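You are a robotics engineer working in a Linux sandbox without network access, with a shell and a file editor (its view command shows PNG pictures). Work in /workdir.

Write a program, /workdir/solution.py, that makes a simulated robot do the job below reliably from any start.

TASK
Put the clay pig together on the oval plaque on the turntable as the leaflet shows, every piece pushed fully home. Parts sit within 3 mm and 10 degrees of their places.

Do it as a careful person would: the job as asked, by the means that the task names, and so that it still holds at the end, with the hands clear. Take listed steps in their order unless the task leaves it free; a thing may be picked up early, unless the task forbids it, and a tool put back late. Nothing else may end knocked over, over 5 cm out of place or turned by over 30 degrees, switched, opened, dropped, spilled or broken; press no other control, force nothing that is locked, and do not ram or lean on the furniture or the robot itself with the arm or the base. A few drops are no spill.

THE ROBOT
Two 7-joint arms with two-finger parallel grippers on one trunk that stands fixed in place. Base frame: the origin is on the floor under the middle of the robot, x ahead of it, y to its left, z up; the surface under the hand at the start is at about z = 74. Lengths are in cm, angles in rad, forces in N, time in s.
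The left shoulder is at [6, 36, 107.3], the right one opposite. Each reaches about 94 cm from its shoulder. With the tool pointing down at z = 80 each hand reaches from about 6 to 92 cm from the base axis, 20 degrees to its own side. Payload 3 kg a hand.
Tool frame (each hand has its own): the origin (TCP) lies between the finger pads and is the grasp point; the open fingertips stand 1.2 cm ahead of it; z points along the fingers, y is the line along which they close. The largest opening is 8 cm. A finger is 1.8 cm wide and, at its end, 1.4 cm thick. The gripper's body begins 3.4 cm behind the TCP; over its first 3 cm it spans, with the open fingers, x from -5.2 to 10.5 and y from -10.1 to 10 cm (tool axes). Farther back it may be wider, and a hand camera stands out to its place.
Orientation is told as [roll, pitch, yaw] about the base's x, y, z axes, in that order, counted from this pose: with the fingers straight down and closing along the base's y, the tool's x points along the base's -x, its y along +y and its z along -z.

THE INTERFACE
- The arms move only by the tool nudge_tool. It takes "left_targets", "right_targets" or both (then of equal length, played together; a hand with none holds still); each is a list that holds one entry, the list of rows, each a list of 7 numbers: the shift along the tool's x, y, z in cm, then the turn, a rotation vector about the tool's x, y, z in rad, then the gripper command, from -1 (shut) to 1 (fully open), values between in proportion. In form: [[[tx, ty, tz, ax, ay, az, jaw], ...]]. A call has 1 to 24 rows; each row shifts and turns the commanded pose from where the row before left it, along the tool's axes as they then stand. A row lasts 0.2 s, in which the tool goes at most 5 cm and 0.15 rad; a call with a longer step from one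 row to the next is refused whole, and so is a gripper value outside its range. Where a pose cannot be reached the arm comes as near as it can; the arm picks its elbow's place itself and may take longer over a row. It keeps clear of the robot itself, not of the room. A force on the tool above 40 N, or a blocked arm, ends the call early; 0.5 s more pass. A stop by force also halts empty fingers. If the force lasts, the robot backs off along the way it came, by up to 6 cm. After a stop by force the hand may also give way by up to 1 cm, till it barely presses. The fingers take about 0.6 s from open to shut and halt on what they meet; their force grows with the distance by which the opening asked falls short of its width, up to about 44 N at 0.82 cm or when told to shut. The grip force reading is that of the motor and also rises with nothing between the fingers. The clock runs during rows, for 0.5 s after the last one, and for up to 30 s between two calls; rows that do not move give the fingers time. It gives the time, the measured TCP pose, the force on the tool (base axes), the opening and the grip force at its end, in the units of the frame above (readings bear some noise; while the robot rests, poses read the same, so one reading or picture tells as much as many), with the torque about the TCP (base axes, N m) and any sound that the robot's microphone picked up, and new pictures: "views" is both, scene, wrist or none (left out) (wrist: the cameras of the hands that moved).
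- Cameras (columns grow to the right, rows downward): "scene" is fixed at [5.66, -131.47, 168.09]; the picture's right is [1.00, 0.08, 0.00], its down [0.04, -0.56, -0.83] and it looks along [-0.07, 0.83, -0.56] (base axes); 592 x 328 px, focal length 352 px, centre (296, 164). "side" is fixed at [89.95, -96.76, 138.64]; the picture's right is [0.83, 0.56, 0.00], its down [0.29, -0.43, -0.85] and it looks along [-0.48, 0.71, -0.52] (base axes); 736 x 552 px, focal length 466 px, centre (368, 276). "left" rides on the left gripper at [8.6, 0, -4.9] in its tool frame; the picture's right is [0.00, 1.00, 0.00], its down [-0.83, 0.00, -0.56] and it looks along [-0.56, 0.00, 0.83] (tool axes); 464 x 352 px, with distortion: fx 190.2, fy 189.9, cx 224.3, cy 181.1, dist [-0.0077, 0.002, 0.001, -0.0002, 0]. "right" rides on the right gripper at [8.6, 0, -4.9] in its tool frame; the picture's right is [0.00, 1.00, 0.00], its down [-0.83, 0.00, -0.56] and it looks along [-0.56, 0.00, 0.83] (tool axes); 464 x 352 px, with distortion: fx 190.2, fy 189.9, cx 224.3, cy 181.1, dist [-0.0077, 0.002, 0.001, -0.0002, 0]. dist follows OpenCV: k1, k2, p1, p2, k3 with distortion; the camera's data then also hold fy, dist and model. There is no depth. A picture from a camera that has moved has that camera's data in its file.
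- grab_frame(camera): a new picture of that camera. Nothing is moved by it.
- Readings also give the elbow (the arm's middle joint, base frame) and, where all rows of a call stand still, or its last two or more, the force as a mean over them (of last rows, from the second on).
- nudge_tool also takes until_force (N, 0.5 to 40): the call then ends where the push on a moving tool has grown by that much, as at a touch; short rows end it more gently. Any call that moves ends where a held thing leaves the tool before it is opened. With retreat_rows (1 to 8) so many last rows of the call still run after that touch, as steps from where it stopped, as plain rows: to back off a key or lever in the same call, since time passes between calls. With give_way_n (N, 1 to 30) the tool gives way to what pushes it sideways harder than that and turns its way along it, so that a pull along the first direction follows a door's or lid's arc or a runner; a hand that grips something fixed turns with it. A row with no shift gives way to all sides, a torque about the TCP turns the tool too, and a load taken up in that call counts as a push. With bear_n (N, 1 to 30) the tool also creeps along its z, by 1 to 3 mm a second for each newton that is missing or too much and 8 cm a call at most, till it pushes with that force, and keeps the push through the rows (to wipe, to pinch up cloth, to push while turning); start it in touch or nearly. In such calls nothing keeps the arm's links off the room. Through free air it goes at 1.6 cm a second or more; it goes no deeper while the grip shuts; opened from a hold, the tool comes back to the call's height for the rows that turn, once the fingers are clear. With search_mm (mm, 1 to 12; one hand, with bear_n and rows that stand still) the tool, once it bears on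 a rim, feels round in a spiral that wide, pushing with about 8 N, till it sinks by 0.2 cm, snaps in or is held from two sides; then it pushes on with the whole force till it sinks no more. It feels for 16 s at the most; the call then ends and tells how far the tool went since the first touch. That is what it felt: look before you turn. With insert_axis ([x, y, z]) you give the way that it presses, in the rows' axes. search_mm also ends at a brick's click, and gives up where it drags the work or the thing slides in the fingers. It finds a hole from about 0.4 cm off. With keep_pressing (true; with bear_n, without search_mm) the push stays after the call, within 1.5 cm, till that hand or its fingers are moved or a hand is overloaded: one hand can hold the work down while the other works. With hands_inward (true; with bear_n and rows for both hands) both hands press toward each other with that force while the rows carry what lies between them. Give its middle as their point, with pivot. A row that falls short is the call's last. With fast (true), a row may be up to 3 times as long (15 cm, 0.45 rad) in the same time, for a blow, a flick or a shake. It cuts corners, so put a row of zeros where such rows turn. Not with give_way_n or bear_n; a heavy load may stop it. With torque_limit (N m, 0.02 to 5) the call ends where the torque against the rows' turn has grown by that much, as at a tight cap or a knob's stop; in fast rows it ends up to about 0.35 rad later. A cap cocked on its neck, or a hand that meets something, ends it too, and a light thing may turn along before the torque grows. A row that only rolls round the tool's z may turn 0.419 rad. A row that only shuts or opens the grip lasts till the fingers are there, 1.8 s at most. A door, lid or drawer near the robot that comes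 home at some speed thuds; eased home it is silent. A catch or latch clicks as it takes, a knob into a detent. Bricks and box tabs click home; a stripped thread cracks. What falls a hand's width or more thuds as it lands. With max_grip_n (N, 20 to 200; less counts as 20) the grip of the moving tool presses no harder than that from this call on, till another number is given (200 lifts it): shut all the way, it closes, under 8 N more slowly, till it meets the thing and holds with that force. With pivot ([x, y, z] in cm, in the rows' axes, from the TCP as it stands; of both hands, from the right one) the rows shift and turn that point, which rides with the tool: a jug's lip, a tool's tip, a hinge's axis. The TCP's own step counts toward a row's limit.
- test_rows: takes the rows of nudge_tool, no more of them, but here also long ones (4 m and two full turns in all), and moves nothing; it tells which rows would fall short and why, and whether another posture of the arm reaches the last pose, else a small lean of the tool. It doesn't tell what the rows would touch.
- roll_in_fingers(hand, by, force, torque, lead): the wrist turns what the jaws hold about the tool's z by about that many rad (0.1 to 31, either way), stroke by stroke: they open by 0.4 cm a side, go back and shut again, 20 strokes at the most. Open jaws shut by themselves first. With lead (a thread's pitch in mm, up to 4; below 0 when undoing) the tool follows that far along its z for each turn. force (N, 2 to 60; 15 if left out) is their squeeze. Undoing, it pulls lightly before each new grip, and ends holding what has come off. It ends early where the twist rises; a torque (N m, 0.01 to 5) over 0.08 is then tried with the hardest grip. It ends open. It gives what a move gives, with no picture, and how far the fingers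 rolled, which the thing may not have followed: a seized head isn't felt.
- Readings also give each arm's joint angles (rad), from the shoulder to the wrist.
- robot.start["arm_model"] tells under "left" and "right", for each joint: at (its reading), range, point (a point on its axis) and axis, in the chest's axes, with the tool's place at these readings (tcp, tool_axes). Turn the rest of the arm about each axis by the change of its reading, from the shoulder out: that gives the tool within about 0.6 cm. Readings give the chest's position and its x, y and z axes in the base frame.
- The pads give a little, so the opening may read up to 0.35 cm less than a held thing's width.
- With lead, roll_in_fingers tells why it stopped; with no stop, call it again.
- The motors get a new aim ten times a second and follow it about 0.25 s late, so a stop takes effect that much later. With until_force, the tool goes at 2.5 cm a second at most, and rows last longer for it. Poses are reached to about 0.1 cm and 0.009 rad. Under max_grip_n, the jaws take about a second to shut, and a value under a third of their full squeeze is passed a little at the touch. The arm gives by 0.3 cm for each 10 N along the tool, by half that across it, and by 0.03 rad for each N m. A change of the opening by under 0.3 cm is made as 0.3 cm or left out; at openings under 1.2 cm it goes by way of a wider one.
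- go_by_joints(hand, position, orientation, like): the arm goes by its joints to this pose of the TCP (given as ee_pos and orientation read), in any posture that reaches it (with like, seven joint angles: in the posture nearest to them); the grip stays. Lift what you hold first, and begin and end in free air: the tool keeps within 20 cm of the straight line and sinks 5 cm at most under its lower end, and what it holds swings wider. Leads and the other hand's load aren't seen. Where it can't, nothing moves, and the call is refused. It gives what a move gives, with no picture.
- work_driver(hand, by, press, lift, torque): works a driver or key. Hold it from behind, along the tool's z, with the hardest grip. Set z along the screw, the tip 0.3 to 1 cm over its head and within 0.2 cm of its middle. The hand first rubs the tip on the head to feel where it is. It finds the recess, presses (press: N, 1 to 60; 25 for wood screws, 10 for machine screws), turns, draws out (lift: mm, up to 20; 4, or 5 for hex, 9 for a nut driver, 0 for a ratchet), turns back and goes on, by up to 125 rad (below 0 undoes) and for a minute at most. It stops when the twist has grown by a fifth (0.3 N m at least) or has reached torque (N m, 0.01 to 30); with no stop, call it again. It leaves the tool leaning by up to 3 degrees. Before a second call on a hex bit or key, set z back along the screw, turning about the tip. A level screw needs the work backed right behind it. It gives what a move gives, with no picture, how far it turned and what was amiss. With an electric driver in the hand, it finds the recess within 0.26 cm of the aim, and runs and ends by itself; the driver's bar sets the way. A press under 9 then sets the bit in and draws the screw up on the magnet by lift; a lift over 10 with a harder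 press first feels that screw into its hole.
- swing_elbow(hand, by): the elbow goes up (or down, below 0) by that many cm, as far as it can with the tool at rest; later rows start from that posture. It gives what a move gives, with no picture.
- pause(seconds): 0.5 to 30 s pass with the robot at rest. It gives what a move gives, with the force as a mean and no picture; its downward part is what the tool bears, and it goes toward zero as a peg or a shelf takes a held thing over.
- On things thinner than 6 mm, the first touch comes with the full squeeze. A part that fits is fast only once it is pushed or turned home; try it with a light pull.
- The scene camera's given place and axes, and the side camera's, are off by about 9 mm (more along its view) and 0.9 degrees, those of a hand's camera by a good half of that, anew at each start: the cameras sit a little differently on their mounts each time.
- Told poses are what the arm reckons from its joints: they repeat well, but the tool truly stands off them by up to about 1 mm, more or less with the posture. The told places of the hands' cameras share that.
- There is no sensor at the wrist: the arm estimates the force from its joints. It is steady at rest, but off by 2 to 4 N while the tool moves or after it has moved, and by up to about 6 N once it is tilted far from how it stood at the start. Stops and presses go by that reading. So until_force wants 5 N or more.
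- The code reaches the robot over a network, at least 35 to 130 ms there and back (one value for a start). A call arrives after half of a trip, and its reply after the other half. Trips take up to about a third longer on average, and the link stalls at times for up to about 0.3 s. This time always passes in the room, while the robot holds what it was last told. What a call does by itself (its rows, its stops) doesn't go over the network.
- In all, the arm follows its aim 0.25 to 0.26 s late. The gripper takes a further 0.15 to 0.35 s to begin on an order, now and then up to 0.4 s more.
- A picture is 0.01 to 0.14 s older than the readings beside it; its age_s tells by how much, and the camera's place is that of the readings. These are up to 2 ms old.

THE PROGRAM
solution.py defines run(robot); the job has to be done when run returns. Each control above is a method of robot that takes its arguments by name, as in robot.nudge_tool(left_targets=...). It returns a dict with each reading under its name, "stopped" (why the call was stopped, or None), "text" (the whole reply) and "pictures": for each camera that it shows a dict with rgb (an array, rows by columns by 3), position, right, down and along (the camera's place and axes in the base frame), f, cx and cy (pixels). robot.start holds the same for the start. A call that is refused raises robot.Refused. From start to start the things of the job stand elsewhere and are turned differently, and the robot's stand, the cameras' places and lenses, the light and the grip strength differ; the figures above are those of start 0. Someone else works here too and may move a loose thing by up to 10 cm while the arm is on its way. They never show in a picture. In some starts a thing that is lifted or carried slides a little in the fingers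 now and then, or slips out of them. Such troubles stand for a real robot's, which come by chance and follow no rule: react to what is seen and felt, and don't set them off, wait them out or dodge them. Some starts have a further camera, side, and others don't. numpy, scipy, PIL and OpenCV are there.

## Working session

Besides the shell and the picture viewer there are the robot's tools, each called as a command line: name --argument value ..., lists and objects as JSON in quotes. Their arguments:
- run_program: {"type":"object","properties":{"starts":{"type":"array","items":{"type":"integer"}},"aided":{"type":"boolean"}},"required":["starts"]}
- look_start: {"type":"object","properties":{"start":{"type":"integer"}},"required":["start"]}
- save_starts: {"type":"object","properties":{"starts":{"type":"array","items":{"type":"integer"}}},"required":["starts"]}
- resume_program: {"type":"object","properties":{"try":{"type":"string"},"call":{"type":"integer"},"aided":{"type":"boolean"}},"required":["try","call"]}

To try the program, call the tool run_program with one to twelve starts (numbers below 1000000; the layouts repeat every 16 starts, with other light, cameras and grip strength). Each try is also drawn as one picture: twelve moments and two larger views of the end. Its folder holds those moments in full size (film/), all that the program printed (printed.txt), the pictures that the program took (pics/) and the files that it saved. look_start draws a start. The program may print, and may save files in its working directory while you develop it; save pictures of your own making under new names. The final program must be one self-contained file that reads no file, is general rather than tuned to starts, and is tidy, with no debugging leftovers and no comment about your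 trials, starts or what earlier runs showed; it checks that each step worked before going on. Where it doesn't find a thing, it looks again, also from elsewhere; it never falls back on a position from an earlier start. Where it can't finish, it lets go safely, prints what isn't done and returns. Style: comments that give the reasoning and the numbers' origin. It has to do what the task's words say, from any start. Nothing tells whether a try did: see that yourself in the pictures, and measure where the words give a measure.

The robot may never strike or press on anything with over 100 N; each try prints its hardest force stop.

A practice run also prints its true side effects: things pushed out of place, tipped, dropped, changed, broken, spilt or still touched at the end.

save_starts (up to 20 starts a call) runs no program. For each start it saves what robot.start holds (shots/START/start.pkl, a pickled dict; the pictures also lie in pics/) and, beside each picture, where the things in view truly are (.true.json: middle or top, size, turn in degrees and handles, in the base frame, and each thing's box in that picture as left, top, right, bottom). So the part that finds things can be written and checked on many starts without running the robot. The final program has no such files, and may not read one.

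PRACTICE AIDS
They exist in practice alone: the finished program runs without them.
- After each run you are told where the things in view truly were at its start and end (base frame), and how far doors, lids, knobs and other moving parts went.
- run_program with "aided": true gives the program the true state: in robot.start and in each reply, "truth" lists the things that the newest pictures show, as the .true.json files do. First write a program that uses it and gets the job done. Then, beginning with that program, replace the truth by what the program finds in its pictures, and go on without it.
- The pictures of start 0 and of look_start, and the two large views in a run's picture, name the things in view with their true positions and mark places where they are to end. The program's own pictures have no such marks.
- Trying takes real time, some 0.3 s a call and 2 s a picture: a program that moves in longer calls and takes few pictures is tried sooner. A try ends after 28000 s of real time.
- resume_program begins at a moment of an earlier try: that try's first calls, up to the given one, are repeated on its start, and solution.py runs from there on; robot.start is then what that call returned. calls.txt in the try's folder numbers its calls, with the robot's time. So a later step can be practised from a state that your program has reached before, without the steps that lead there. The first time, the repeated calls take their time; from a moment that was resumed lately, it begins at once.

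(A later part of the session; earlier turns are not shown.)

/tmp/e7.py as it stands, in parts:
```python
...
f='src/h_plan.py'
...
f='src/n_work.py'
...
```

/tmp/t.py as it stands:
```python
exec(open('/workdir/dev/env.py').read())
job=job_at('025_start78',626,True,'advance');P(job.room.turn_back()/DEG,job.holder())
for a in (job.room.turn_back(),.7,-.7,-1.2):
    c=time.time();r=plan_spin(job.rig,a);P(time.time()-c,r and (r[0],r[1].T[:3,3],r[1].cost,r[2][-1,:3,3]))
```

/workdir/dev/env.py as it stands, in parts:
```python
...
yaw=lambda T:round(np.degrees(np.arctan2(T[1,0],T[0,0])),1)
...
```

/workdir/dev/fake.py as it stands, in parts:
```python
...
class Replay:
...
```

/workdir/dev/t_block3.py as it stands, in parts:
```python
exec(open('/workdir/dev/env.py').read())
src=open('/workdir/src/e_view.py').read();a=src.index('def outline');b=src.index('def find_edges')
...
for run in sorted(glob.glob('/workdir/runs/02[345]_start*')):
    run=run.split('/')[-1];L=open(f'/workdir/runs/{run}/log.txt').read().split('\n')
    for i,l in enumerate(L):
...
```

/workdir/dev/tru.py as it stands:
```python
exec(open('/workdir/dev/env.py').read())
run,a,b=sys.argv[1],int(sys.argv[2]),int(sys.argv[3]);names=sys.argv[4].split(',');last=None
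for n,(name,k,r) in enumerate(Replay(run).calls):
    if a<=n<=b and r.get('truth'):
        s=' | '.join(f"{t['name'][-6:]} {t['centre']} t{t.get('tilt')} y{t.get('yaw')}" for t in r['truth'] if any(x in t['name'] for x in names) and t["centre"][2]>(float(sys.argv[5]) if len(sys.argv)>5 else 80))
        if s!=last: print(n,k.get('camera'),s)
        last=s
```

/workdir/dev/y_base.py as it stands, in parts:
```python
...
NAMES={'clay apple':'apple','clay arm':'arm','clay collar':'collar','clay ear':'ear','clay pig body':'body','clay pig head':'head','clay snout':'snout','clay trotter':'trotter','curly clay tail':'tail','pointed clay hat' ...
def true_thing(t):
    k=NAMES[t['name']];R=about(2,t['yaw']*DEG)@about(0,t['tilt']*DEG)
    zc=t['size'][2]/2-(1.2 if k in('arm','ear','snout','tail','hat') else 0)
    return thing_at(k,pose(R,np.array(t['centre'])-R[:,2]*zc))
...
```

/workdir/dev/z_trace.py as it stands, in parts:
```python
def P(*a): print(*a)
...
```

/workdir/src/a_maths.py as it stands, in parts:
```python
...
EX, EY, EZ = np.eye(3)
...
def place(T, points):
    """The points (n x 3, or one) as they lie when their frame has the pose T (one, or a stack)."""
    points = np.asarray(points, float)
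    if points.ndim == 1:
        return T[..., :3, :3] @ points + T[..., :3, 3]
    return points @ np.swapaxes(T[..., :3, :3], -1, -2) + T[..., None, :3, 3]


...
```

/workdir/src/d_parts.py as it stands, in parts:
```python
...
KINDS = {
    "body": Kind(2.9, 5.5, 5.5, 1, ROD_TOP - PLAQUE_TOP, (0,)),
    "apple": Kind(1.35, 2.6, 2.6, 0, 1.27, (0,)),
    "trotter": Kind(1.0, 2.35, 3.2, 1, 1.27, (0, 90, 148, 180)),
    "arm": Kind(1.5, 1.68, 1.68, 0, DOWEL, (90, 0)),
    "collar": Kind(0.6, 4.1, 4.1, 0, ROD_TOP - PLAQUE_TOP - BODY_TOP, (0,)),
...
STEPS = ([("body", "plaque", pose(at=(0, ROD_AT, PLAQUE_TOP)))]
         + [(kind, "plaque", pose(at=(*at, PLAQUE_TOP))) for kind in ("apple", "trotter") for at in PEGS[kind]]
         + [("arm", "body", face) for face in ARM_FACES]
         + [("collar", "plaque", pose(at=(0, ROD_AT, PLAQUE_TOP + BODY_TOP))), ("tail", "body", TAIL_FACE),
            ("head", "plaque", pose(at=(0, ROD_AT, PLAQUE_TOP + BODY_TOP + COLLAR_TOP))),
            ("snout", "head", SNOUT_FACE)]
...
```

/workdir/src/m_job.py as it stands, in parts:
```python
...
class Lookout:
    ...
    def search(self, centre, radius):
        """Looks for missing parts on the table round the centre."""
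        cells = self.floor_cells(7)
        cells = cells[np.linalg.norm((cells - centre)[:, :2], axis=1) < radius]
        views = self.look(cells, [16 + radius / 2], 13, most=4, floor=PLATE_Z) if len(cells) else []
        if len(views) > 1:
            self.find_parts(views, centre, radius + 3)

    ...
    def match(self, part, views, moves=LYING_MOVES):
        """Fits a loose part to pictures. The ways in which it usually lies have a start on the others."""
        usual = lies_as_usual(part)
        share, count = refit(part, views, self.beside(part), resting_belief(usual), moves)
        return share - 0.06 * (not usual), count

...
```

```bash
cd /workdir; export OPENBLAS_NUM_THREADS=1; ./lg 027_start72 355 372 -v | cut -c1-170 | grep -v "^#.*go_by"; python3 dev/tru.py 027_start72 355 368 tail 76; ./lg 027_start73 722 742 -v | cut -c1-170 | grep -v "^#.*go_by";  python3 dev/tru.py 027_start73 722 760 ear,head 76 | cut -c1-150
```

```text
refit tail 0.69 60 v1 0.1s
confirm tail [44.98 -30.89 75.57] [-0.65 -0.76 -0] [err tail [-0.4 -0.3 -0.3] 1d]
#357 509.0 r nudge 6r [0 0 5.5] j3.0 {'until_force': 8} -> [44.3, -31.45, 76.52] F[1.2, -0.2, -1.9] M[-0.1, -0.13, 0.1] g3.13/0.0
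#358 510.1 r nudge 1r [0 0 0] j0.0 -> [44.3, -31.48, 76.56] F[-1.6, 0.59, 0.18] M[-0.3, -0.09, -0.1] g1.32/24.3
#359 511.5 r nudge 4r [0 0 -5.5] j0.0 -> [41.58, -33.53, 80.75] F[-0.3, 2.8, -0.3] M[-0.34, -0.01, 0.09] g1.32/24.1
refit tail 0.39 63 v1 0.0s
refit tail 0.59 61 v1 0.1s
load [0.99 -0.02 1.99] [-0.81 0.01 -0.59] [err tail [0.1 -2.2 -9.3] 2d]
== step 7 tail call 360 t 512
plan_seat 0.0s el80/az-179/cam-179 c0.4
refit tail 0.40 92 v2 0.0s
refit tail 0.50 100 v2 0.3s
load [0.99 -0.04 2.03] [-0.81 0.02 -0.59] [err tail [10 5.5 -7.6] 73d]
OFF [0.5 0.3 30.8] [-0 1 0] 0.9s n2 x85 [err body [0.5 -0.6 -0.1] 0d x1] TRUE [0.9 -9.1 29.4] -1d
#369 527.9 r nudge 3r [1.16 -0.09 0.88] j0.0 {'until_force': 8} -> [67.04, -9.93, 86.72] F[0.1, 0.3, 0.5] M[-0.02, -0.03, 0.11] g1.32/23.4
refit tail 0.33 46 v2 0.0s
refit tail 0.37 47 v2 0.3s
load [0.99 -0.04 2.03] [-0.81 0.02 -0.59] [err tail [9.5 5 -7.7] 72d]
OFF [0.4 0.1 15.3] [0 0 0] 0.9s n2 x85 [err body [0.8 -0.7 -0.1] 0d x1] TRUE [0.4 -8.5 14.7] 0d
#372 529.9 r nudge 2r [0.61 -0.01 0.45] j0.0 {'until_force': 8} -> [66.45, -10.02, 86.55] F[2.5, -0.9, 1.9] M[0.23, 0.01, 0.02] g1.32/23.7
refit tail 0.29 32 v2 0.0s
refit tail 0.43 32 v2 0.3s
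load [0.99 -0.04 2.03] [-0.81 0.02 -0.59] [err tail [9.6 5.1 -7.4] 72d]
OFF [0.3 -0.8 12.9] [0 1 -0] 0.7s n2 x86 [err body [0.8 -0 -0.1] 0d x1] TRUE [-0.3 -7.6 12] 0d

355 None 
358 None y tail [45.3, -30.3, 76.5] t91 y-37.0
359 None y tail [42.6, -32.3, 80.7] t91 y-37.0
361 None y tail [62.1, -11.2, 96.4] t93 y40.0
362 None y tail [67.0, -9.9, 107.1] t63 y9.0
363 None y tail [67.0, -9.9, 86.6] t63 y9.0
refit ear 0.76 65 v1 0.0s
confirm ear [81.21 -39.66 74.58] [0.86 0.52 -0] [err ear [1 0.2 -0.2] 1d x1]
#724 1024.1 r nudge 6r [-2.46 0 4.92] j3.7 {'until_force': 8} -> [81.28, -39.54, 75.4] F[-1.5, 0.4, 1.0] M[-0.13, -0.29, -0.01] g3.76/0.0
#725 1025.3 r nudge 1r [0 0 0] j0.0 -> [81.28, -39.55, 75.4] F[-1.5, 0.38, 0.9] M[-0.12, -0.26, -0.04] g1.95/34.0
#726 1026.8 r nudge 4r [2.46 0 -4.92] j0.0 -> [79.12, -40.82, 80.34] F[0.4, 1.0, -0.3] M[-0.07, 0.09, -0.09] g1.95/34.5
refit ear 0.53 85 v1 0.0s
refit ear 0.60 87 v1 0.1s
load [1.48 -0 0.82] [-1 -0 -0] [err ear [-0 -0.1 0.2] 1d x1]
== step 11 ear call 727 t 1027
plan_seat 0.0s el0/az3/cam-87 c3.6
refit ear 0.37 20 v2 0.0s
refit ear 0.42 34 v2 0.2s
refit ear 0.48 19 v2 0.1s
load [1.49 -0.02 0.8] [-1 0 -0] [err ear [-5 3.6 0.7] 63d x50]
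OFF [-0.9 -1.1 32.2] [0 0 12] 1.0s n2 x109 [err head [-0.7 -0.5 0.1] 0d x1] TRUE [0.1 1.4 31.8] 0d
refit ear 0.65 63 v3 0.0s
refit ear 0.67 64 v3 0.1s
load [1.45 0.02 0.74] [-1 -0.02 -0] [err ear [-5.7 4.3 0.9] 63d x49]
OFF [-0.7 -1.4 32.3] [1 -1 10] 1.0s n2 x179 [err head [-0.8 0.1 0.1] 0d x0] TRUE [0.1 1.4 31.8] 0d
#739 1043.9 r nudge 3r [1.62 0.23 -0.13] j0.0 {'until_force': 8} -> [60.31, -5.38, 94.54] F[0.6, 1.3, 0.7] M[-0.1, -0.01, -0.24] g1.95/34.2
refit ear 0.53 38 v2 0.0s
refit ear 0.58 40 v2 0.3s
load [1.46 0.02 0.75] [-1 -0.02 -0] [err ear [-5 5.8 1] 74d x51]
OFF [0.9 0.2 16] [0 -0 0] 0.9s n2 x165 [err head [-1.1 -0.4 0.1] 0d x0] TRUE [-1.1 -1.4 15] 1d
#742 1045.7 r nudge 1r [-0.01 -0.05 0.02] j0.0 {'until_force': 8} -> [60.32, -5.38, 94.59] F[0.4, 1.1, 0.2] M[-0.01, 0.02, -0.11] g1.95/33.8
refit ear 0.52 38 v2 0.0s
refit ear 0.60 40 v2 0.3s
load [1.46 0.02 0.75] [-1 -0.02 -0] [err ear [-5.8 5.8 0.5] 75d x51]
OFF [0.4 0.2 16.4] [-0 -0 0] 1.0s n2 x166 [err head [-1 -0.5 0.1] 0d x0] TRUE [-0.3 -0.4 15.6] 1d

722 None ay ear [61.7, -12.4, 93.0] t56 y89.0 | g head [61.5, -9.7, 91.2] t0 y-86.0
726 None ay ear [61.7, -12.4, 93.0] t56 y89.0 | ay ear [78.5, -41.2, 79.5] t90 y122.0 | g head [61.5, -9.7, 91.2] t0 y-86.0
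728 None ay ear [61.7, -12.4, 93.0] t56 y89.0 | ay ear [69.0, -32.0, 97.9] t83 y112.0 | g head [61.5, -9.7, 91.2] t0 y-86.0
729 None ay ear [61.7, -12.4, 93.0] t56 y89.0 | ay ear [53.2, -16.8, 109.3] t49 y95.0 | g head [61.5, -9.7, 91.2] t0 y-86.0
730 None ay ear [61.7, -12.4, 93.0] t56 y89.0 | ay ear [61.3, -4.8, 95.3] t49 y95.0 | g head [61.5, -9.7, 91.2] t0 y-86.0
731 None ay ear [61.7, -12.4, 93.0] t56 y89.0 | ay ear [61.3, -4.9, 95.3] t49 y95.0 | g head [61.5, -9.7, 91.2] t0 y-86.0
734 left ay ear [61.7, -12.4, 93.0] t56 y89.0 | ay ear [61.3, -4.8, 95.3] t49 y95.0 | g head [61.5, -9.7, 91.2] t0 y-86.0
739 None ay ear [61.7, -12.4, 93.0] t56 y89.0 | ay ear [61.1, -6.0, 94.1] t50 y79.0 | g head [61.5, -9.7, 91.2] t0 y-86.0
742 None ay ear [61.7, -12.4, 93.0] t56 y89.0 | ay ear [61.2, -6.0, 94.2] t50 y79.0 | g head [61.5, -9.7, 91.2] t0 y-86.0
745 None ay ear [61.7, -12.4, 93.0] t56 y90.0 | ay ear [61.2, -6.7, 93.6] t50 y79.0 | g head [61.5, -9.7, 91.2] t0 y-86.0
748 None ay ear [61.7, -12.5, 93.0] t57 y92.0 | ay ear [61.3, -7.0, 93.4] t50 y79.0 | g head [61.5, -9.8, 91.2] t1 y-86.0
751 None ay ear [61.6, -12.5, 93.0] t57 y92.0 | ay ear [61.3, -7.3, 93.1] t50 y79.0 | g head [61.5, -9.8, 91.2] t0 y-86.0
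754 None ay ear [61.6, -12.5, 93.0] t56 y90.0 | ay ear [61.3, -7.3, 93.1] t50 y79.0 | g head [61.5, -9.8, 91.2] t0 y-88.0
755 None ay ear [61.6, -12.5, 93.0] t57 y90.0 | ay ear [61.4, -7.2, 93.1] t56 y80.0 | g head [61.5, -9.8, 91.2] t0 y-88.0
```

```bash
cd /workdir; export OPENBLAS_NUM_THREADS=1; cat > dev/t_roll.py <<'E'
exec(open('/workdir/dev/env.py').read())
import re
R=collections.defaultdict(list)
for d in sorted(glob.glob('/workdir/runs/02[457]_start*')):
    run=d.split('/')[-1];L=open(d+'/log.txt').read().split('\n');rp=Replay(run);arm=False;n=0
    for l in L:
        s=l.strip()
        if s.startswith('#'): n=int(s[1:].split()[0])
        elif s.startswith('== '): idx=s.split()[2];kind=s.split()[3]
        elif s.startswith('plan_seat') and 'None' not in s: arm=True
        elif arm and s.startswith('OFF'):
            arm=False
            if kind not in('ear','trotter','head','body','snout'): continue
            roll=float(re.match(r'OFF \[.*?\] \[(.*?)\]',s)[1].split()[2]);i=int(idx)
            tr=[c[2]['truth'] for c in rp.calls[n:n+3] if c[2].get('truth')];tr=[t for x in tr for t in x if t['name'] in NAMES]
            hs=[t for t in tr if NAMES[t['name']]==STEPS[i][1]];ps=[t for t in tr if NAMES[t['name']]==kind]
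            if not hs or not ps: continue
            G=true_thing(hs[0]).T@STEPS[i][2];t=min(ps,key=lambda t:np.linalg.norm(t['centre']-place(G,(KINDS[kind].stroke+3)*EZ)));k=KINDS[kind].turns
            dy=(t['yaw']-yaw(G)+180/k)%(360/k)-180/k
            R[kind].append(f'{roll:.0f}/{dy:.0f}')
for k,v in R.items(): P(k,' '.join(v).replace('-0','0'))
E
python3 dev/t_roll.py
```

```text
body 0/-1 0/0 0/0 0/0 0/0 0/0 -1/0 0/0 1/0 0/-1 0/0 0/0 -1/-1 1/0 0/0 0/0 0/0 0/0 0/0 0/0 0/0 -1/-1 -1/-1 -1/0 0/0 0/0
trotter 0/1 -1/0 0/0 1/0 0/1 0/-1 2/1 1/3 1/1 -1/1 1/-1 1/0 1/2 1/1 1/2 1/0 1/2 4/5 2/2 1/0 1/2 2/1 2/2 2/4 1/2 1/0 1/0 1/1 2/3 1/2 1/1 1/1 2/3 1/3 1/0 -1/-1 1/1 0/-2 0/0 1/0 0/-1 1/1 0/0 0/-1 0/1 0/2 2/3 2/3 0/0 1/0 0/-1 1/0
head 0/0 0/0 0/1 0/1 0/-1 -1/0 0/0 -4/-3 0/0 1/0 0/0 1/1 0/0 1/1 -1/0 0/0 -1/0 7/9 0/1 0/1 -2/-3 -1/0 -4/-3 0/1 -1/0
snout 0/-2 -1/-1 -1/-1 2/0 0/0 -1/1 3/4 -2/0 0/2 -3/0 15/4 0/-1 -1/-1 16/6 0/0 -2/-2 -1/0 -1/0 0/0 1/0 0/1 -1/0 -6/0 1/5 -1/2 -2/0 -5/1
ear 1/2 -5/-10 1/2 0/3 -1/-4 -11/-6 1/4 1/-2 -12/-7 1/-3 -2/5 -1/-6 0/0 0/5 0/1 3/0 -1/-5 0/-2 -1/2 -1/-6 0/-3 2/4 0/2 0/4 -1/1 1/2 0/-4 1/-1 0/-2 1/-2 -1/-1 0/-2 0/-1 0/-2 -1/-5 0/-4 0/-3 1/-3 12/1 1/4 0/2 -1/0 -1/-6 -1/-3 0/-1 1/2 1/-7 0/-4 0/3
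```

```bash
cd /workdir; export OPENBLAS_NUM_THREADS=1; ls runs | sed 's/_.*//' | uniq -c | tr '\n' ' '; sed 's/02\[457\]/02[0-3]/' dev/t_roll.py > /tmp/t.py; python3 /tmp/t.py | grep -E "^(ear|head|trot)"
```

```text
     16 000       1 002       1 003       1 004       1 005       1 006       1 007       1 008       1 009       1 010       1 011       1 012       4 013       8 014       6 015       6 016       6 017       6 018       1 019       1 020       3 021       4 023       8 024       6 025       1 026      12 027 trotter -12/0 0/-3 2/1 2/2 0/-2 0/1 2/2 1/1 0/-3 1/0 2/2
head -1/-1 1/1
```

```bash
cd /workdir; python3 - <<'E'
import glob,re
import numpy as np
tot=0
for d in sorted(glob.glob('runs/02[457]_start*')):
    L=[l.strip() for l in open(d+'/log.txt')];n=0
    for i,s in enumerate(L):
        if s.startswith('#'): n=int(s[1:].split()[0])
        if s.startswith('load'):
            j=i-1;fits=[]
            while L[j].startswith(('refit','nostr','tokens')):
                if L[j].startswith('refit'): fits.insert(0,L[j].split())
                j-=1
            if not fits or fits[0][4]!='v1' or L[i+1].startswith('OFF'): continue
            m=re.search(r'err (\w+) \[(.*?)\] (\d+)d',s)
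            if not m: continue
            tot+=1;e=np.array(list(map(float,m[2].split())));sh=[float(f[2]) for f in fits]
            adopted=len(sh)>1 and sh[1]>max(sh[0]+.15,.55*(.8 if m[1]=='tail' and '027' in d else 1))
            if adopted or (np.linalg.norm(e)>3 and int(m[3])<30): print(d[-11:],n,m[1],sh[:2],fits[0][3],'ADOPT' if adopted else '',e,m[3],'lay' if 'lay_down' in ' '.join(L[j-4:j]) else '')
print(tot)
E
```

```text
024_start48 51 body [0.39, 0.75] 141 ADOPT [0.6 0.1 0. ] 1 
024_start48 85 apple [0.48, 0.76] 61 ADOPT [ 1.5  1.1 -0.5] 2 
024_start48 139 trotter [0.37, 0.64] 60 ADOPT [-0.3  1.4  0.2] 1 
024_start48 192 trotter [0.38, 0.56] 49 ADOPT [ 1.   0.2 -1. ] 19 
024_start48 227 trotter [0.4, 0.62] 46 ADOPT [ 1.   1.5 -0.5] 0 
024_start48 277 arm [0.4, 0.65] 39 ADOPT [ 1.3 -0.2  0.5] 1 
024_start48 358 collar [0.22, 0.81] 112 ADOPT [ 0.4 -0.1  0.7] 1 
024_start48 417 tail [0.48, 0.68] 54 ADOPT [-0.2 -1.  -0.2] 2 
024_start48 501 head [0.33, 0.69] 144 ADOPT [-0.5  0.2  0.2] 1 
024_start48 540 snout [0.48, 0.76] 70 ADOPT [ 0.6 -1.   0.9] 1 
024_start48 543 snout [0.4, 0.71] 70 ADOPT [-4.5 -4.5  0. ] 97 lay
024_start54 141 trotter [0.53, 0.69] 67 ADOPT [ 0.1 -0.4 -0.9] 1 
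024_start54 176 trotter [0.4, 0.59] 66 ADOPT [-0.7 -1.7 -2.2] 2 
024_start54 265 arm [0.45, 0.61] 57 ADOPT [-0.3 -0.1 -0.1] 5 
024_start54 286 arm [0.42, 0.61] 34 ADOPT [0.2 0.1 0.4] 1 
024_start54 304 arm [0.52, 0.73] 66 ADOPT [-0.1 -0.  -0.2] 1 
024_start54 342 collar [0.38, 0.75] 121 ADOPT [ 0.1 -0.1 -0.5] 1 
024_start54 378 tail [0.51, 0.66] 49  [ 0.5  0.2 -3.2] 1 
024_start54 423 head [0.54, 0.78] 199 ADOPT [ 0.4 -0.  -1. ] 1 
024_start58 178 trotter [0.32, 0.58] 60 ADOPT [ 0.7 -1.1 -0.5] 1 lay
024_start58 489 ear [0.52, 0.74] 50 ADOPT [ 0.4 -0.1  0.6] 1 
024_start58 536 ear [0.1, 0.76] 56 ADOPT [-0.  -0.8 -0.1] 3 
024_start58 609 hat [0.47, 0.74] 75 ADOPT [ 0.2 -0.2  0.4] 2 
024_start59 48 body [0.54, 0.84] 204 ADOPT [0.1 0.3 0.1] 1 
024_start59 130 trotter [0.61, 0.78] 63 ADOPT [-0.5  0.5 -0.3] 1 
024_start59 276 arm [0.4, 0.75] 69 ADOPT [-0.4 -0.6  1.2] 1 
024_start59 408 tail [0.44, 0.67] 62 ADOPT [-1.2 -1.  -0.7] 1 
024_start59 515 snout [0.48, 0.81] 85 ADOPT [ 1.1 -0.3  0.8] 1 
024_start59 580 ear [0.43, 0.73] 51 ADOPT [1.  0.2 1. ] 0 lay
024_start59 594 ear [0.48, 0.71] 52 ADOPT [2.  0.3 0.1] 1 
024_start59 612 ear [0.23, 0.7] 70 ADOPT [-0.1 -0.8  0.2] 1 
024_start59 668 ear [0.21, 0.66] 52 ADOPT [-0.2 -0.   0.2] 1 
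024_start60 89 apple [0.57, 0.78] 72 ADOPT [ 0.5  1.  -0.5] 1 
024_start60 179 trotter [0.45, 0.66] 57 ADOPT [ 0.7  0.1 -0.6] 0 
024_start60 264 arm [0.48, 0.72] 65 ADOPT [ 0.1 -0.2 -0.2] 2 
024_start60 305 collar [0.31, 0.82] 117 ADOPT [-0.6  0.2 -0.9] 1 
024_start60 483 head [0.36, 0.66] 124 ADOPT [-0.2  0.3 -0.3] 1 
024_start60 609 ear [0.29, 0.64] 91 ADOPT [-0.5 -1.   0.5] 2 
024_start60 625 ear [0.38, 0.57] 47 ADOPT [ 0.1 -0.3  0.4] 1 
024_start60 663 hat [0.29, 0.66] 62 ADOPT [ 3.4  0.9 -2.6] 2 
024_start61 57 body [0.25, 0.76] 172 ADOPT [-0.4  0.  -0.8] 1 
024_start61 90 apple [0.43, 0.68] 82 ADOPT [ 0.5  0.2 -1.1] 2 
024_start61 151 trotter [0.3, 0.62] 76 ADOPT [-0.4 -0.9 -0.1] 1 
024_start61 193 trotter [0.37, 0.64] 59 ADOPT [-4.6  1.2 -0.4] 2 lay
024_start61 337 collar [0.57, 0.76] 129 ADOPT [-1.  -1.2 -1.3] 0 
024_start61 414 head [0.33, 0.67] 136 ADOPT [-1.9 -0.2  0.3] 1 
024_start61 547 ear [0.24, 0.59] 91 ADOPT [-0.8  0.2 -0.5] 1 
024_start61 632 hat [0.58, 0.82] 68 ADOPT [-1.2  0.1 -0.7] 29 lay
024_start61 647 hat [0.61, 0.78] 67 ADOPT [-2.4 -1.   0.6] 40 
024_start62 280 arm [0.46, 0.64] 52 ADOPT [-0.2 -0.4 -0.7] 1 
024_start62 324 collar [0.59, 0.8] 117 ADOPT [ 1.1 -0.9 -1.1] 1 
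024_start62 360 tail [0.4, 0.62] 70 ADOPT [-0.6  0.2 -0.3] 0 
024_start62 438 snout [0.12, 0.78] 93 ADOPT [ 0.8 -0.1  0.7] 0 
024_start62 499 ear [0.39, 0.66] 59 ADOPT [ 1.4 -0.5 -0.3] 0 
024_start62 593 ear [0.44, 0.6] 56 ADOPT [ 1.2  1.  -0.2] 0 
024_start62 630 hat [0.59, 0.79] 72 ADOPT [ 0.1 -1.2  0.2] 23 
024_start62 649 hat [0.62, 0.8] 72 ADOPT [-1.   1.5  0.2] 24 lay
024_start62 664 hat [0.34, 0.77] 82 ADOPT [-0.8 -0.2 -0.1] 23 
024_start62 681 hat [0.33, 0.68] 73 ADOPT [ 0.8 -0.7  0.1] 26 
024_start62 698 hat [0.26, 0.73] 78 ADOPT [ 1.1 -0.   0.1] 23 
024_start62 715 hat [0.28, 0.7] 70 ADOPT [1.6 0.8 0.5] 24 
024_start63 57 body [0.43, 0.7] 205 ADOPT [ 0.6  0.1 -0.4] 1 
024_start63 92 apple [0.52, 0.72] 73 ADOPT [-0.  -0.8  0.4] 1 
024_start63 200 trotter [0.38, 0.63] 65 ADOPT [-0.6  0.3  0.8] 1 
024_start63 357 collar [0.34, 0.69] 125 ADOPT [-2.7 -0.4 -2.4] 149 
024_start63 380 collar [0.51, 0.75] 124 ADOPT [ 0.9  0.4 -0.4] 1 
024_start63 458 head [0.42, 0.73] 208 ADOPT [-0.5  0.2  0.4] 1 
024_start63 493 snout [0.27, 0.81] 77 ADOPT [-0.1 -0.4  0.8] 1 
024_start63 546 ear [0.53, 0.75] 74 ADOPT [0.3 0.4 0.2] 1 
024_start63 595 ear [0.47, 0.69] 47 ADOPT [-0.6  1.  -0.4] 0 
024_start63 635 hat [0.48, 0.82] 61 ADOPT [2.2 4.1 0.7] 84 
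024_start63 653 hat [0.64, 0.83] 59 ADOPT [1.9 4.2 0.2] 82 
024_start63 686 hat [0.63, 0.8] 69 ADOPT [-2.8  4.2  0.2] 86 
024_start63 706 hat [0.35, 0.83] 61 ADOPT [4.7 0.3 0.2] 86 
024_start63 727 hat [0.52, 0.77] 65 ADOPT [1.6 4.3 0.8] 83 
024_start63 748 hat [0.56, 0.74] 66 ADOPT [ 4.4  2.2 -0.2] 90 
024_start63 817 hat [0.57, 0.77] 64 ADOPT [1.3 4.3 0.3] 82 
024_start63 889 hat [0.54, 0.83] 61 ADOPT [3.8 2.7 0.3] 84 
024_start63 905 hat [0.56, 0.82] 61 ADOPT [2.2 4.6 1. ] 82 
024_start63 922 hat [0.53, 0.8] 64 ADOPT [2.4 4.6 0.4] 87 
024_start63 939 hat [0.58, 0.84] 60 ADOPT [4.5 0.3 0.7] 90 
024_start63 956 hat [0.59, 0.8] 64 ADOPT [2.1 4.  0.8] 91 
024_start63 973 hat [0.29, 0.84] 61 ADOPT [3.9 0.1 0.4] 81 
024_start63 991 hat [0.52, 0.78] 71 ADOPT [-2.5  4.   0.1] 89 
024_start63 1027 hat [0.43, 0.85] 60 ADOPT [4.7 0.7 0.7] 83 
024_start63 1120 hat [0.58, 0.83] 61 ADOPT [-2.5  4.6  0.7] 87 
024_start63 1138 hat [0.57, 0.78] 69 ADOPT [-1.8  4.7  0.6] 85 
024_start63 1143 hat [0.23, 0.76] 65 ADOPT [2.  3.9 0.3] 85 lay
024_start63 1159 hat [0.57, 0.82] 61 ADOPT [1.5 4.1 1. ] 86 
024_start63 1191 hat [0.57, 0.83] 61 ADOPT [-2.5  4.8 -0.1] 86 
025_start64 201 trotter [0.59, 0.77] 59 ADOPT [0.2 0.2 0.2] 1 
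025_start64 236 trotter [0.46, 0.65] 63 ADOPT [-3.7 -0.1 -2.2] 1 
025_start64 366 collar [0.63, 0.82] 123 ADOPT [-0.6 -0.  -0.8] 2 
025_start64 474 head [0.27, 0.71] 178 ADOPT [-0.2  0.5  1.2] 1 
025_start64 517 snout [0.29, 0.77] 67 ADOPT [ 0.8 -0.9  3.9] 1 
025_start64 520 snout [0.52, 0.63] 71  [ 3.3 -2.1  0.9] 19 lay
025_start64 537 snout [0.62, 0.83] 84 ADOPT [-0.3  0.1  0.6] 4 lay
025_start64 551 snout [0.33, 0.77] 72 ADOPT [ 0.1  0.6 -0. ] 3 
025_start64 695 hat [0.52, 0.79] 60 ADOPT [ 0.3  0.2 -0. ] 2 
025_start65 52 body [0.49, 0.79] 176 ADOPT [ 0.2  0.4 -0.4] 1 
025_start65 88 apple [0.44, 0.71] 69 ADOPT [ 0.3 -1.1  0.4] 2 
025_start65 219 trotter [0.37, 0.59] 60 ADOPT [-0.1 -4.1 -2.5] 0 
025_start65 269 arm [0.33, 0.6] 45 ADOPT [-0.2  0.1  0.4] 3 
025_start65 309 arm [0.4, 0.65] 39 ADOPT [0.  0.6 0.8] 1 
025_start65 348 collar [0.47, 0.77] 117 ADOPT [-0.1 -3.2 -1.1] 1 
025_start65 430 tail [0.47, 0.64] 61 ADOPT [ 0.7  0.4 -0.3] 5 lay
025_start65 447 tail [0.48, 0.7] 59 ADOPT [ 0.2  0.7 -0.3] 4 
025_start65 557 snout [0.18, 0.75] 79 ADOPT [-0.5  0.4  1.1] 1 
025_start65 635 ear [0.39, 0.77] 44 ADOPT [0.1 0.3 0.1] 0 
025_start65 695 ear [0.41, 0.59] 62 ADOPT [0.1 1.6 0.2] 2 
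025_start65 713 ear [0.21, 0.71] 47 ADOPT [0.5 0.6 0.3] 0 
025_start68 129 trotter [0.35, 0.67] 68 ADOPT [ 0.5  0.5 -0.7] 2 
025_start68 175 trotter [0.41, 0.7] 65 ADOPT [-2.8  1.2 -1.9] 1 
025_start68 345 collar [0.58, 0.78] 124 ADOPT [-0.1  0.  -0.6] 1 
025_start68 376 collar [0.22, 0.8] 123 ADOPT [ 0.2 -0.2 -0.4] 1 
025_start68 461 tail [0.26, 0.42] 46  [ -1.1 -10.1  -1. ] 0 
025_start68 464 tail [0.23, 0.37] 48  [-9.3  6.4 -0.8] 0 lay
025_start75 322 collar [0.51, 0.82] 117 ADOPT [ 1.4 -0.4 -0.7] 1 
025_start75 372 ear [0.36, 0.6] 84 ADOPT [-0.   2.8 -1.6] 1 
025_start75 564 ear [0.41, 0.74] 97 ADOPT [-0.2  0.   0.5] 0 
025_start75 600 ear [0.33, 0.63] 77 ADOPT [ 0.3  0.5 -0.1] 1 
025_start78 49 body [0.54, 0.74] 168 ADOPT [ 0.1  1.4 -0. ] 0 
025_start78 173 trotter [0.56, 0.72] 59 ADOPT [0.3 0.5 0.6] 1 
025_start78 227 arm [0.53, 0.76] 65 ADOPT [-0.1  0.4  0.3] 1 
025_start78 263 arm [0.37, 0.56] 94 ADOPT [-0.4  0.1  0.7] 2 
025_start78 358 tail [0.35, 0.6] 60 ADOPT [-1.1 -0.3 -0.1] 16 
025_start78 427 head [0.51, 0.69] 124 ADOPT [-0.3  0.3  0.2] 1 
025_start78 461 snout [0.52, 0.72] 78 ADOPT [-0.2  0.3  0.9] 1 
025_start78 622 ear [0.12, 0.25] 66  [2.2 2.5 2.5] 17 
025_start78 639 ear [0.42, 0.58] 66 ADOPT [0.2 0.2 0.1] 1 
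025_start78 658 ear [0.35, 0.75] 48 ADOPT [ 0.4 -0.   0.4] 1 
025_start78 780 ear [0.42, 0.69] 65 ADOPT [-0.4  0.6  0.2] 0 
025_start79 51 body [0.48, 0.71] 184 ADOPT [-0.2  0.3 -0.9] 0 
025_start79 157 trotter [0.33, 0.61] 63 ADOPT [ 0.5 -0.6 -1.1] 7 
025_start79 211 trotter [0.48, 0.66] 66 ADOPT [ 0.1 -1.1 -0.9] 1 
025_start79 276 arm [0.31, 0.64] 72 ADOPT [-0.7  0.3  1. ] 2 
025_start79 314 arm [0.18, 0.66] 81 ADOPT [-1.   1.1  1.5] 2 
025_start79 423 collar [0.6, 0.76] 119 ADOPT [ 0.2  0.1 -1. ] 98 lay
025_start79 441 collar [0.43, 0.8] 118 ADOPT [ 0.4 -0.  -0.8] 1 
025_start79 480 tail [0.32, 0.69] 55 ADOPT [-0.  -0.4  1. ] 2 
025_start79 522 head [0.39, 0.72] 194 ADOPT [-0.3  0.4 -1. ] 1 
025_start79 559 snout [0.12, 0.74] 83 ADOPT [0.6 0.1 1.4] 0 
025_start79 562 snout [0.45, 0.8] 75 ADOPT [8.2 2.1 1.6] 97 lay
025_start79 584 snout [0.35, 0.59] 81 ADOPT [11.2  0.6  0.3] 172 lay
025_start79 600 snout [0.3, 0.57] 81 ADOPT [11.2  0.4  0.7] 174 lay
025_start79 614 snout [0.45, 0.66] 89 ADOPT [11.9  0.5 -0.7] 177 
025_start79 677 ear [0.33, 0.69] 82 ADOPT [-0.1  0.5  0.7] 2 
025_start79 755 hat [0.59, 0.77] 68 ADOPT [2.  3.6 0.2] 88 
025_start79 757 hat [0.12, 0.66] 78 ADOPT [ 2.5  2.5 -0.1] 87 lay
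025_start79 773 hat [0.28, 0.74] 67 ADOPT [ 4.5  1.8 -0.8] 80 
027_start66 52 body [0.29, 0.73] 172 ADOPT [0.2 0.5 0. ] 0 
027_start66 89 apple [0.32, 0.59] 76 ADOPT [ 0.1 -0.9 -0.4] 1 
027_start66 196 trotter [0.5, 0.71] 74 ADOPT [ 0.2 -1.1 -0. ] 61 lay
027_start66 313 tail [0.2, 0.37] 78  [-3.9  0.9 -0.8] 16 
027_start66 316 tail [0.13, 0.28] 78  [ 2.4  1.7 -1.1] 15 lay
027_start66 388 collar [0.47, 0.72] 122 ADOPT [ 0.7 -0.5 -0.9] 1 
027_start66 428 tail [0.23, 0.42] 40  [-1.6 -7.1 -1.1] 24 
027_start66 431 tail [0.13, 0.26] 40  [-6.4 -2.8 -0.7] 24 lay
027_start66 449 tail [0.35, 0.62] 64 ADOPT [ 0.1 -1.6 -0.3] 3 
027_start66 492 head [0.26, 0.73] 187 ADOPT [-0.1 -0.6  0.3] 1 
027_start66 580 ear [0.42, 0.67] 75 ADOPT [-0.8  0.1  0.3] 1 
027_start66 620 ear [0.2, 0.72] 87 ADOPT [-1.  -1.3  0.3] 0 
027_start66 623 ear [0.42, 0.82] 87 ADOPT [ 0.2 -0.5  0.1] 0 lay
027_start67 382 collar [0.56, 0.8] 113 ADOPT [ 0.2  0.1 -0.4] 1 
027_start67 496 snout [0.52, 0.68] 84 ADOPT [0.2 0.5 0.5] 0 
027_start67 550 ear [0.45, 0.75] 79 ADOPT [0.2 0.7 0.9] 1 
027_start67 590 ear [0.39, 0.66] 63 ADOPT [-0.5  0.2 -0.2] 1 
027_start69 50 body [0.55, 0.78] 167 ADOPT [ 0.5 -0.1 -1. ] 1 
027_start69 88 apple [0.51, 0.69] 67 ADOPT [-1.3 -1.5 -2.1] 0 
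027_start69 169 trotter [0.4, 0.56] 66 ADOPT [-0.8  0.9 -0.4] 20 
027_start69 514 snout [0.31, 0.71] 81 ADOPT [ 0.2 -0.7  0.9] 0 
027_start69 564 ear [0.13, 0.79] 54 ADOPT [-0.4  0.2  0.1] 1 
027_start69 582 ear [0.13, 0.62] 56 ADOPT [ 0.5 -0.4  0.3] 1 
027_start69 619 ear [0.38, 0.76] 76 ADOPT [-0.1 -0.1  0. ] 1 
027_start69 655 ear [0.41, 0.65] 52 ADOPT [-2.5 -1.4 -0.9] 1 
027_start69 660 ear [0.54, 0.71] 48 ADOPT [0.  0.3 1. ] 1 lay
027_start69 676 ear [0.46, 0.76] 49 ADOPT [ 0.  -0.1  0.1] 0 
027_start69 714 hat [0.51, 0.79] 74 ADOPT [-0.4  0.1  0.1] 1 
027_start70 52 body [0.53, 0.78] 168 ADOPT [0.8 0.5 0.7] 1 
027_start70 86 apple [0.15, 0.71] 66 ADOPT [ 0.7  1.7 -1.7] 1 
027_start70 326 collar [0.52, 0.72] 116 ADOPT [ 0.  -0.2 -0.2] 1 
027_start70 404 head [0.45, 0.77] 172 ADOPT [-1.   1.6 -1.3] 1 
027_start70 525 ear [0.18, 0.75] 61 ADOPT [-0.   0.3  0.9] 1 
027_start71 48 body [0.32, 0.74] 179 ADOPT [ 0.4  1.7 -0.8] 0 
027_start71 126 trotter [0.29, 0.57] 63 ADOPT [-3.3  3.  -0.8] 1 
027_start71 172 trotter [0.42, 0.58] 56 ADOPT [-4.6 -2.2 -1.8] 1 lay
027_start71 188 trotter [0.3, 0.59] 62 ADOPT [-0.9 -0.4  0.2] 1 
027_start71 237 arm [0.56, 0.75] 70 ADOPT [-0.7  0.8  0.1] 1 
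027_start71 341 collar [0.5, 0.76] 117 ADOPT [0.3 0.5 0.4] 1 
027_start71 547 ear [0.38, 0.75] 87 ADOPT [ 0.1 -0.5  0.2] 1 
027_start71 563 ear [0.57, 0.79] 76 ADOPT [ 0.1 -0.4  0.1] 1 
027_start71 614 ear [0.44, 0.64] 95 ADOPT [ 3.5  0.7 -1.6] 1 
027_start71 617 ear [0.46, 0.66] 84 ADOPT [-0.  -0.  -0.1] 0 lay
027_start72 52 body [0.38, 0.74] 167 ADOPT [-0.8  0.1 -0.6] 0 
027_start72 87 apple [0.28, 0.62] 69 ADOPT [0.3 0.1 0.1] 1 
027_start72 264 arm [0.28, 0.64] 95 ADOPT [ 0.9 -0.3  0.4] 2 
027_start72 322 collar [0.41, 0.73] 117 ADOPT [-1.7 -3.1 -1.4] 1 
027_start72 359 tail [0.39, 0.59] 63 ADOPT [ 0.1 -2.2 -9.3] 2 
027_start72 447 tail [0.45, 0.57] 62  [-0.9 -0.3 -8.8] 6 
027_start72 505 head [0.37, 0.73] 175 ADOPT [-0.1 -1.   0.3] 1 
027_start72 555 snout [0.13, 0.8] 71 ADOPT [-0.1 -0.1  0.1] 2 
027_start72 631 ear [0.36, 0.66] 74 ADOPT [0.3 0.4 0.2] 0 
027_start72 672 ear [0.43, 0.67] 92 ADOPT [ 0.1 -0.2  0.4] 1 
027_start72 743 hat [0.4, 0.77] 104 ADOPT [ 7.3 -1.3  1.1] 167 
027_start73 57 body [0.42, 0.75] 174 ADOPT [0.5 0.9 0.3] 0 
027_start73 90 apple [0.5, 0.78] 77 ADOPT [0.5 0.3 0.2] 1 
027_start73 238 trotter [0.4, 0.69] 49 ADOPT [ 0.2 -0.2  0.2] 0 
027_start73 305 arm [0.54, 0.7] 79 ADOPT [0.  0.4 0.3] 1 
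027_start73 537 snout [0.48, 0.71] 87 ADOPT [ 0.3 -0.5 -0.5] 4 
027_start73 589 snout [0.35, 0.68] 90 ADOPT [0.3 1.9 0.5] 20 
027_start73 635 ear [0.03, 0.55] 58  [-0.4 -4.1 -1.1] 6 
027_start73 638 ear [0.61, 0.63] 51  [ 3.5  1.8 -1.7] 6 lay
027_start73 653 ear [0.36, 0.75] 85 ADOPT [0.2 0.2 0.4] 0 
027_start73 707 ear [0.37, 0.77] 102 ADOPT [-0.4 -0.4 -0.8] 1 
027_start74 57 body [0.37, 0.75] 164 ADOPT [0.7 1.6 0.4] 1 
027_start74 94 apple [0.57, 0.77] 78 ADOPT [-0.6  0.6  0.3] 2 
027_start74 178 trotter [0.47, 0.66] 65 ADOPT [0.1 0.1 0.2] 2 
027_start74 330 collar [0.59, 0.75] 117 ADOPT [ 0.2 -0.3  0.5] 1 
027_start74 509 ear [0.33, 0.59] 54 ADOPT [0.4 0.8 0.3] 1 
027_start74 565 ear [0.31, 0.61] 107 ADOPT [0.3 0.3 0.3] 4 
027_start74 643 hat [0.4, 0.72] 89 ADOPT [ 0.2  1.  -0.4] 2 
027_start76 56 body [0.26, 0.69] 166 ADOPT [ 0.   0.1 -0.1] 9 
027_start76 90 apple [0.26, 0.75] 74 ADOPT [0.2 0.  0.2] 1 
027_start76 171 trotter [0.52, 0.68] 63 ADOPT [ 2.6  2.3 -2.3] 1 
027_start76 310 collar [0.46, 0.69] 124 ADOPT [-2.5 -2.6 -1.1] 1 
027_start76 408 head [0.37, 0.6] 104 ADOPT [-0.9 -0.7  0.4] 2 
027_start76 534 ear [0.18, 0.63] 95 ADOPT [-2.  -3.2 -1.8] 1 
027_start76 537 ear [0.47, 0.77] 82 ADOPT [1.4 0.7 0.2] 2 lay
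027_start76 591 hat [0.49, 0.67] 78 ADOPT [ 1.2 -0.1 -0.2] 2 
027_start77 95 apple [0.43, 0.75] 70 ADOPT [ 0.3  0.4 -0.4] 2 
027_start77 380 head [0.56, 0.77] 190 ADOPT [-0.6  0.3 -0.1] 1 
027_start77 489 snout [0.31, 0.6] 74 ADOPT [10.  -5.8  0.7] 173 lay
027_start77 561 ear [0.3, 0.72] 76 ADOPT [0.6 0.1 0.9] 1 
027_start77 604 ear [0.37, 0.63] 79 ADOPT [0.6 0.3 0.2] 1 
027_start77 647 hat [0.38, 0.78] 61 ADOPT [0.2 1.3 0.7] 26 
027_start77 667 hat [0.4, 0.65] 79 ADOPT [-1.9 -0.8  0.1] 24 
027_start81 59 body [0.55, 0.76] 153 ADOPT [0.3 0.8 1. ] 0 
027_start81 93 apple [0.39, 0.81] 65 ADOPT [ 0.4 -0.2  0.2] 1 
027_start81 185 trotter [0.63, 0.81] 62 ADOPT [0.3 0.2 0.2] 79 
027_start81 235 trotter [0.4, 0.65] 57 ADOPT [0.4 0.6 0.1] 0 
027_start81 331 arm [0.52, 0.72] 48 ADOPT [0.2 0.3 0.2] 1 
027_start81 371 collar [0.65, 0.83] 115 ADOPT [-0.1  0.4  0.3] 1 
027_start81 405 tail [0.41, 0.64] 58 ADOPT [ 0.5 -0.7 -0.5] 2 
027_start81 448 head [0.55, 0.74] 152 ADOPT [-0.9  0.7 -0.3] 1 
027_start81 493 snout [0.42, 0.8] 77 ADOPT [-0.3 -0.2  0.7] 1 
027_start81 585 ear [0.39, 0.7] 90 ADOPT [-0.1  0.8  0.5] 1 
027_start81 603 ear [0.31, 0.66] 79 ADOPT [ 0.1  1.4 -0.1] 1 
027_start84 48 body [0.32, 0.72] 205 ADOPT [0.2 0.2 0.4] 0 
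027_start84 87 apple [0.56, 0.81] 70 ADOPT [-0.4  0.1 -0.4] 0 
027_start84 375 collar [0.58, 0.79] 121 ADOPT [-0.2 -0.3 -0.3] 1 
027_start84 429 tail [0.38, 0.64] 69 ADOPT [-1.  -0.9  0.9] 2 
027_start84 602 ear [0.34, 0.6] 59 ADOPT [-0.4  0.4  1.2] 3 
027_start84 634 ear [0.29, 0.66] 55 ADOPT [0.4 0.2 0.6] 0 
027_start84 675 hat [0.38, 0.76] 81 ADOPT [0.3 0.4 0.9] 0 
596
```

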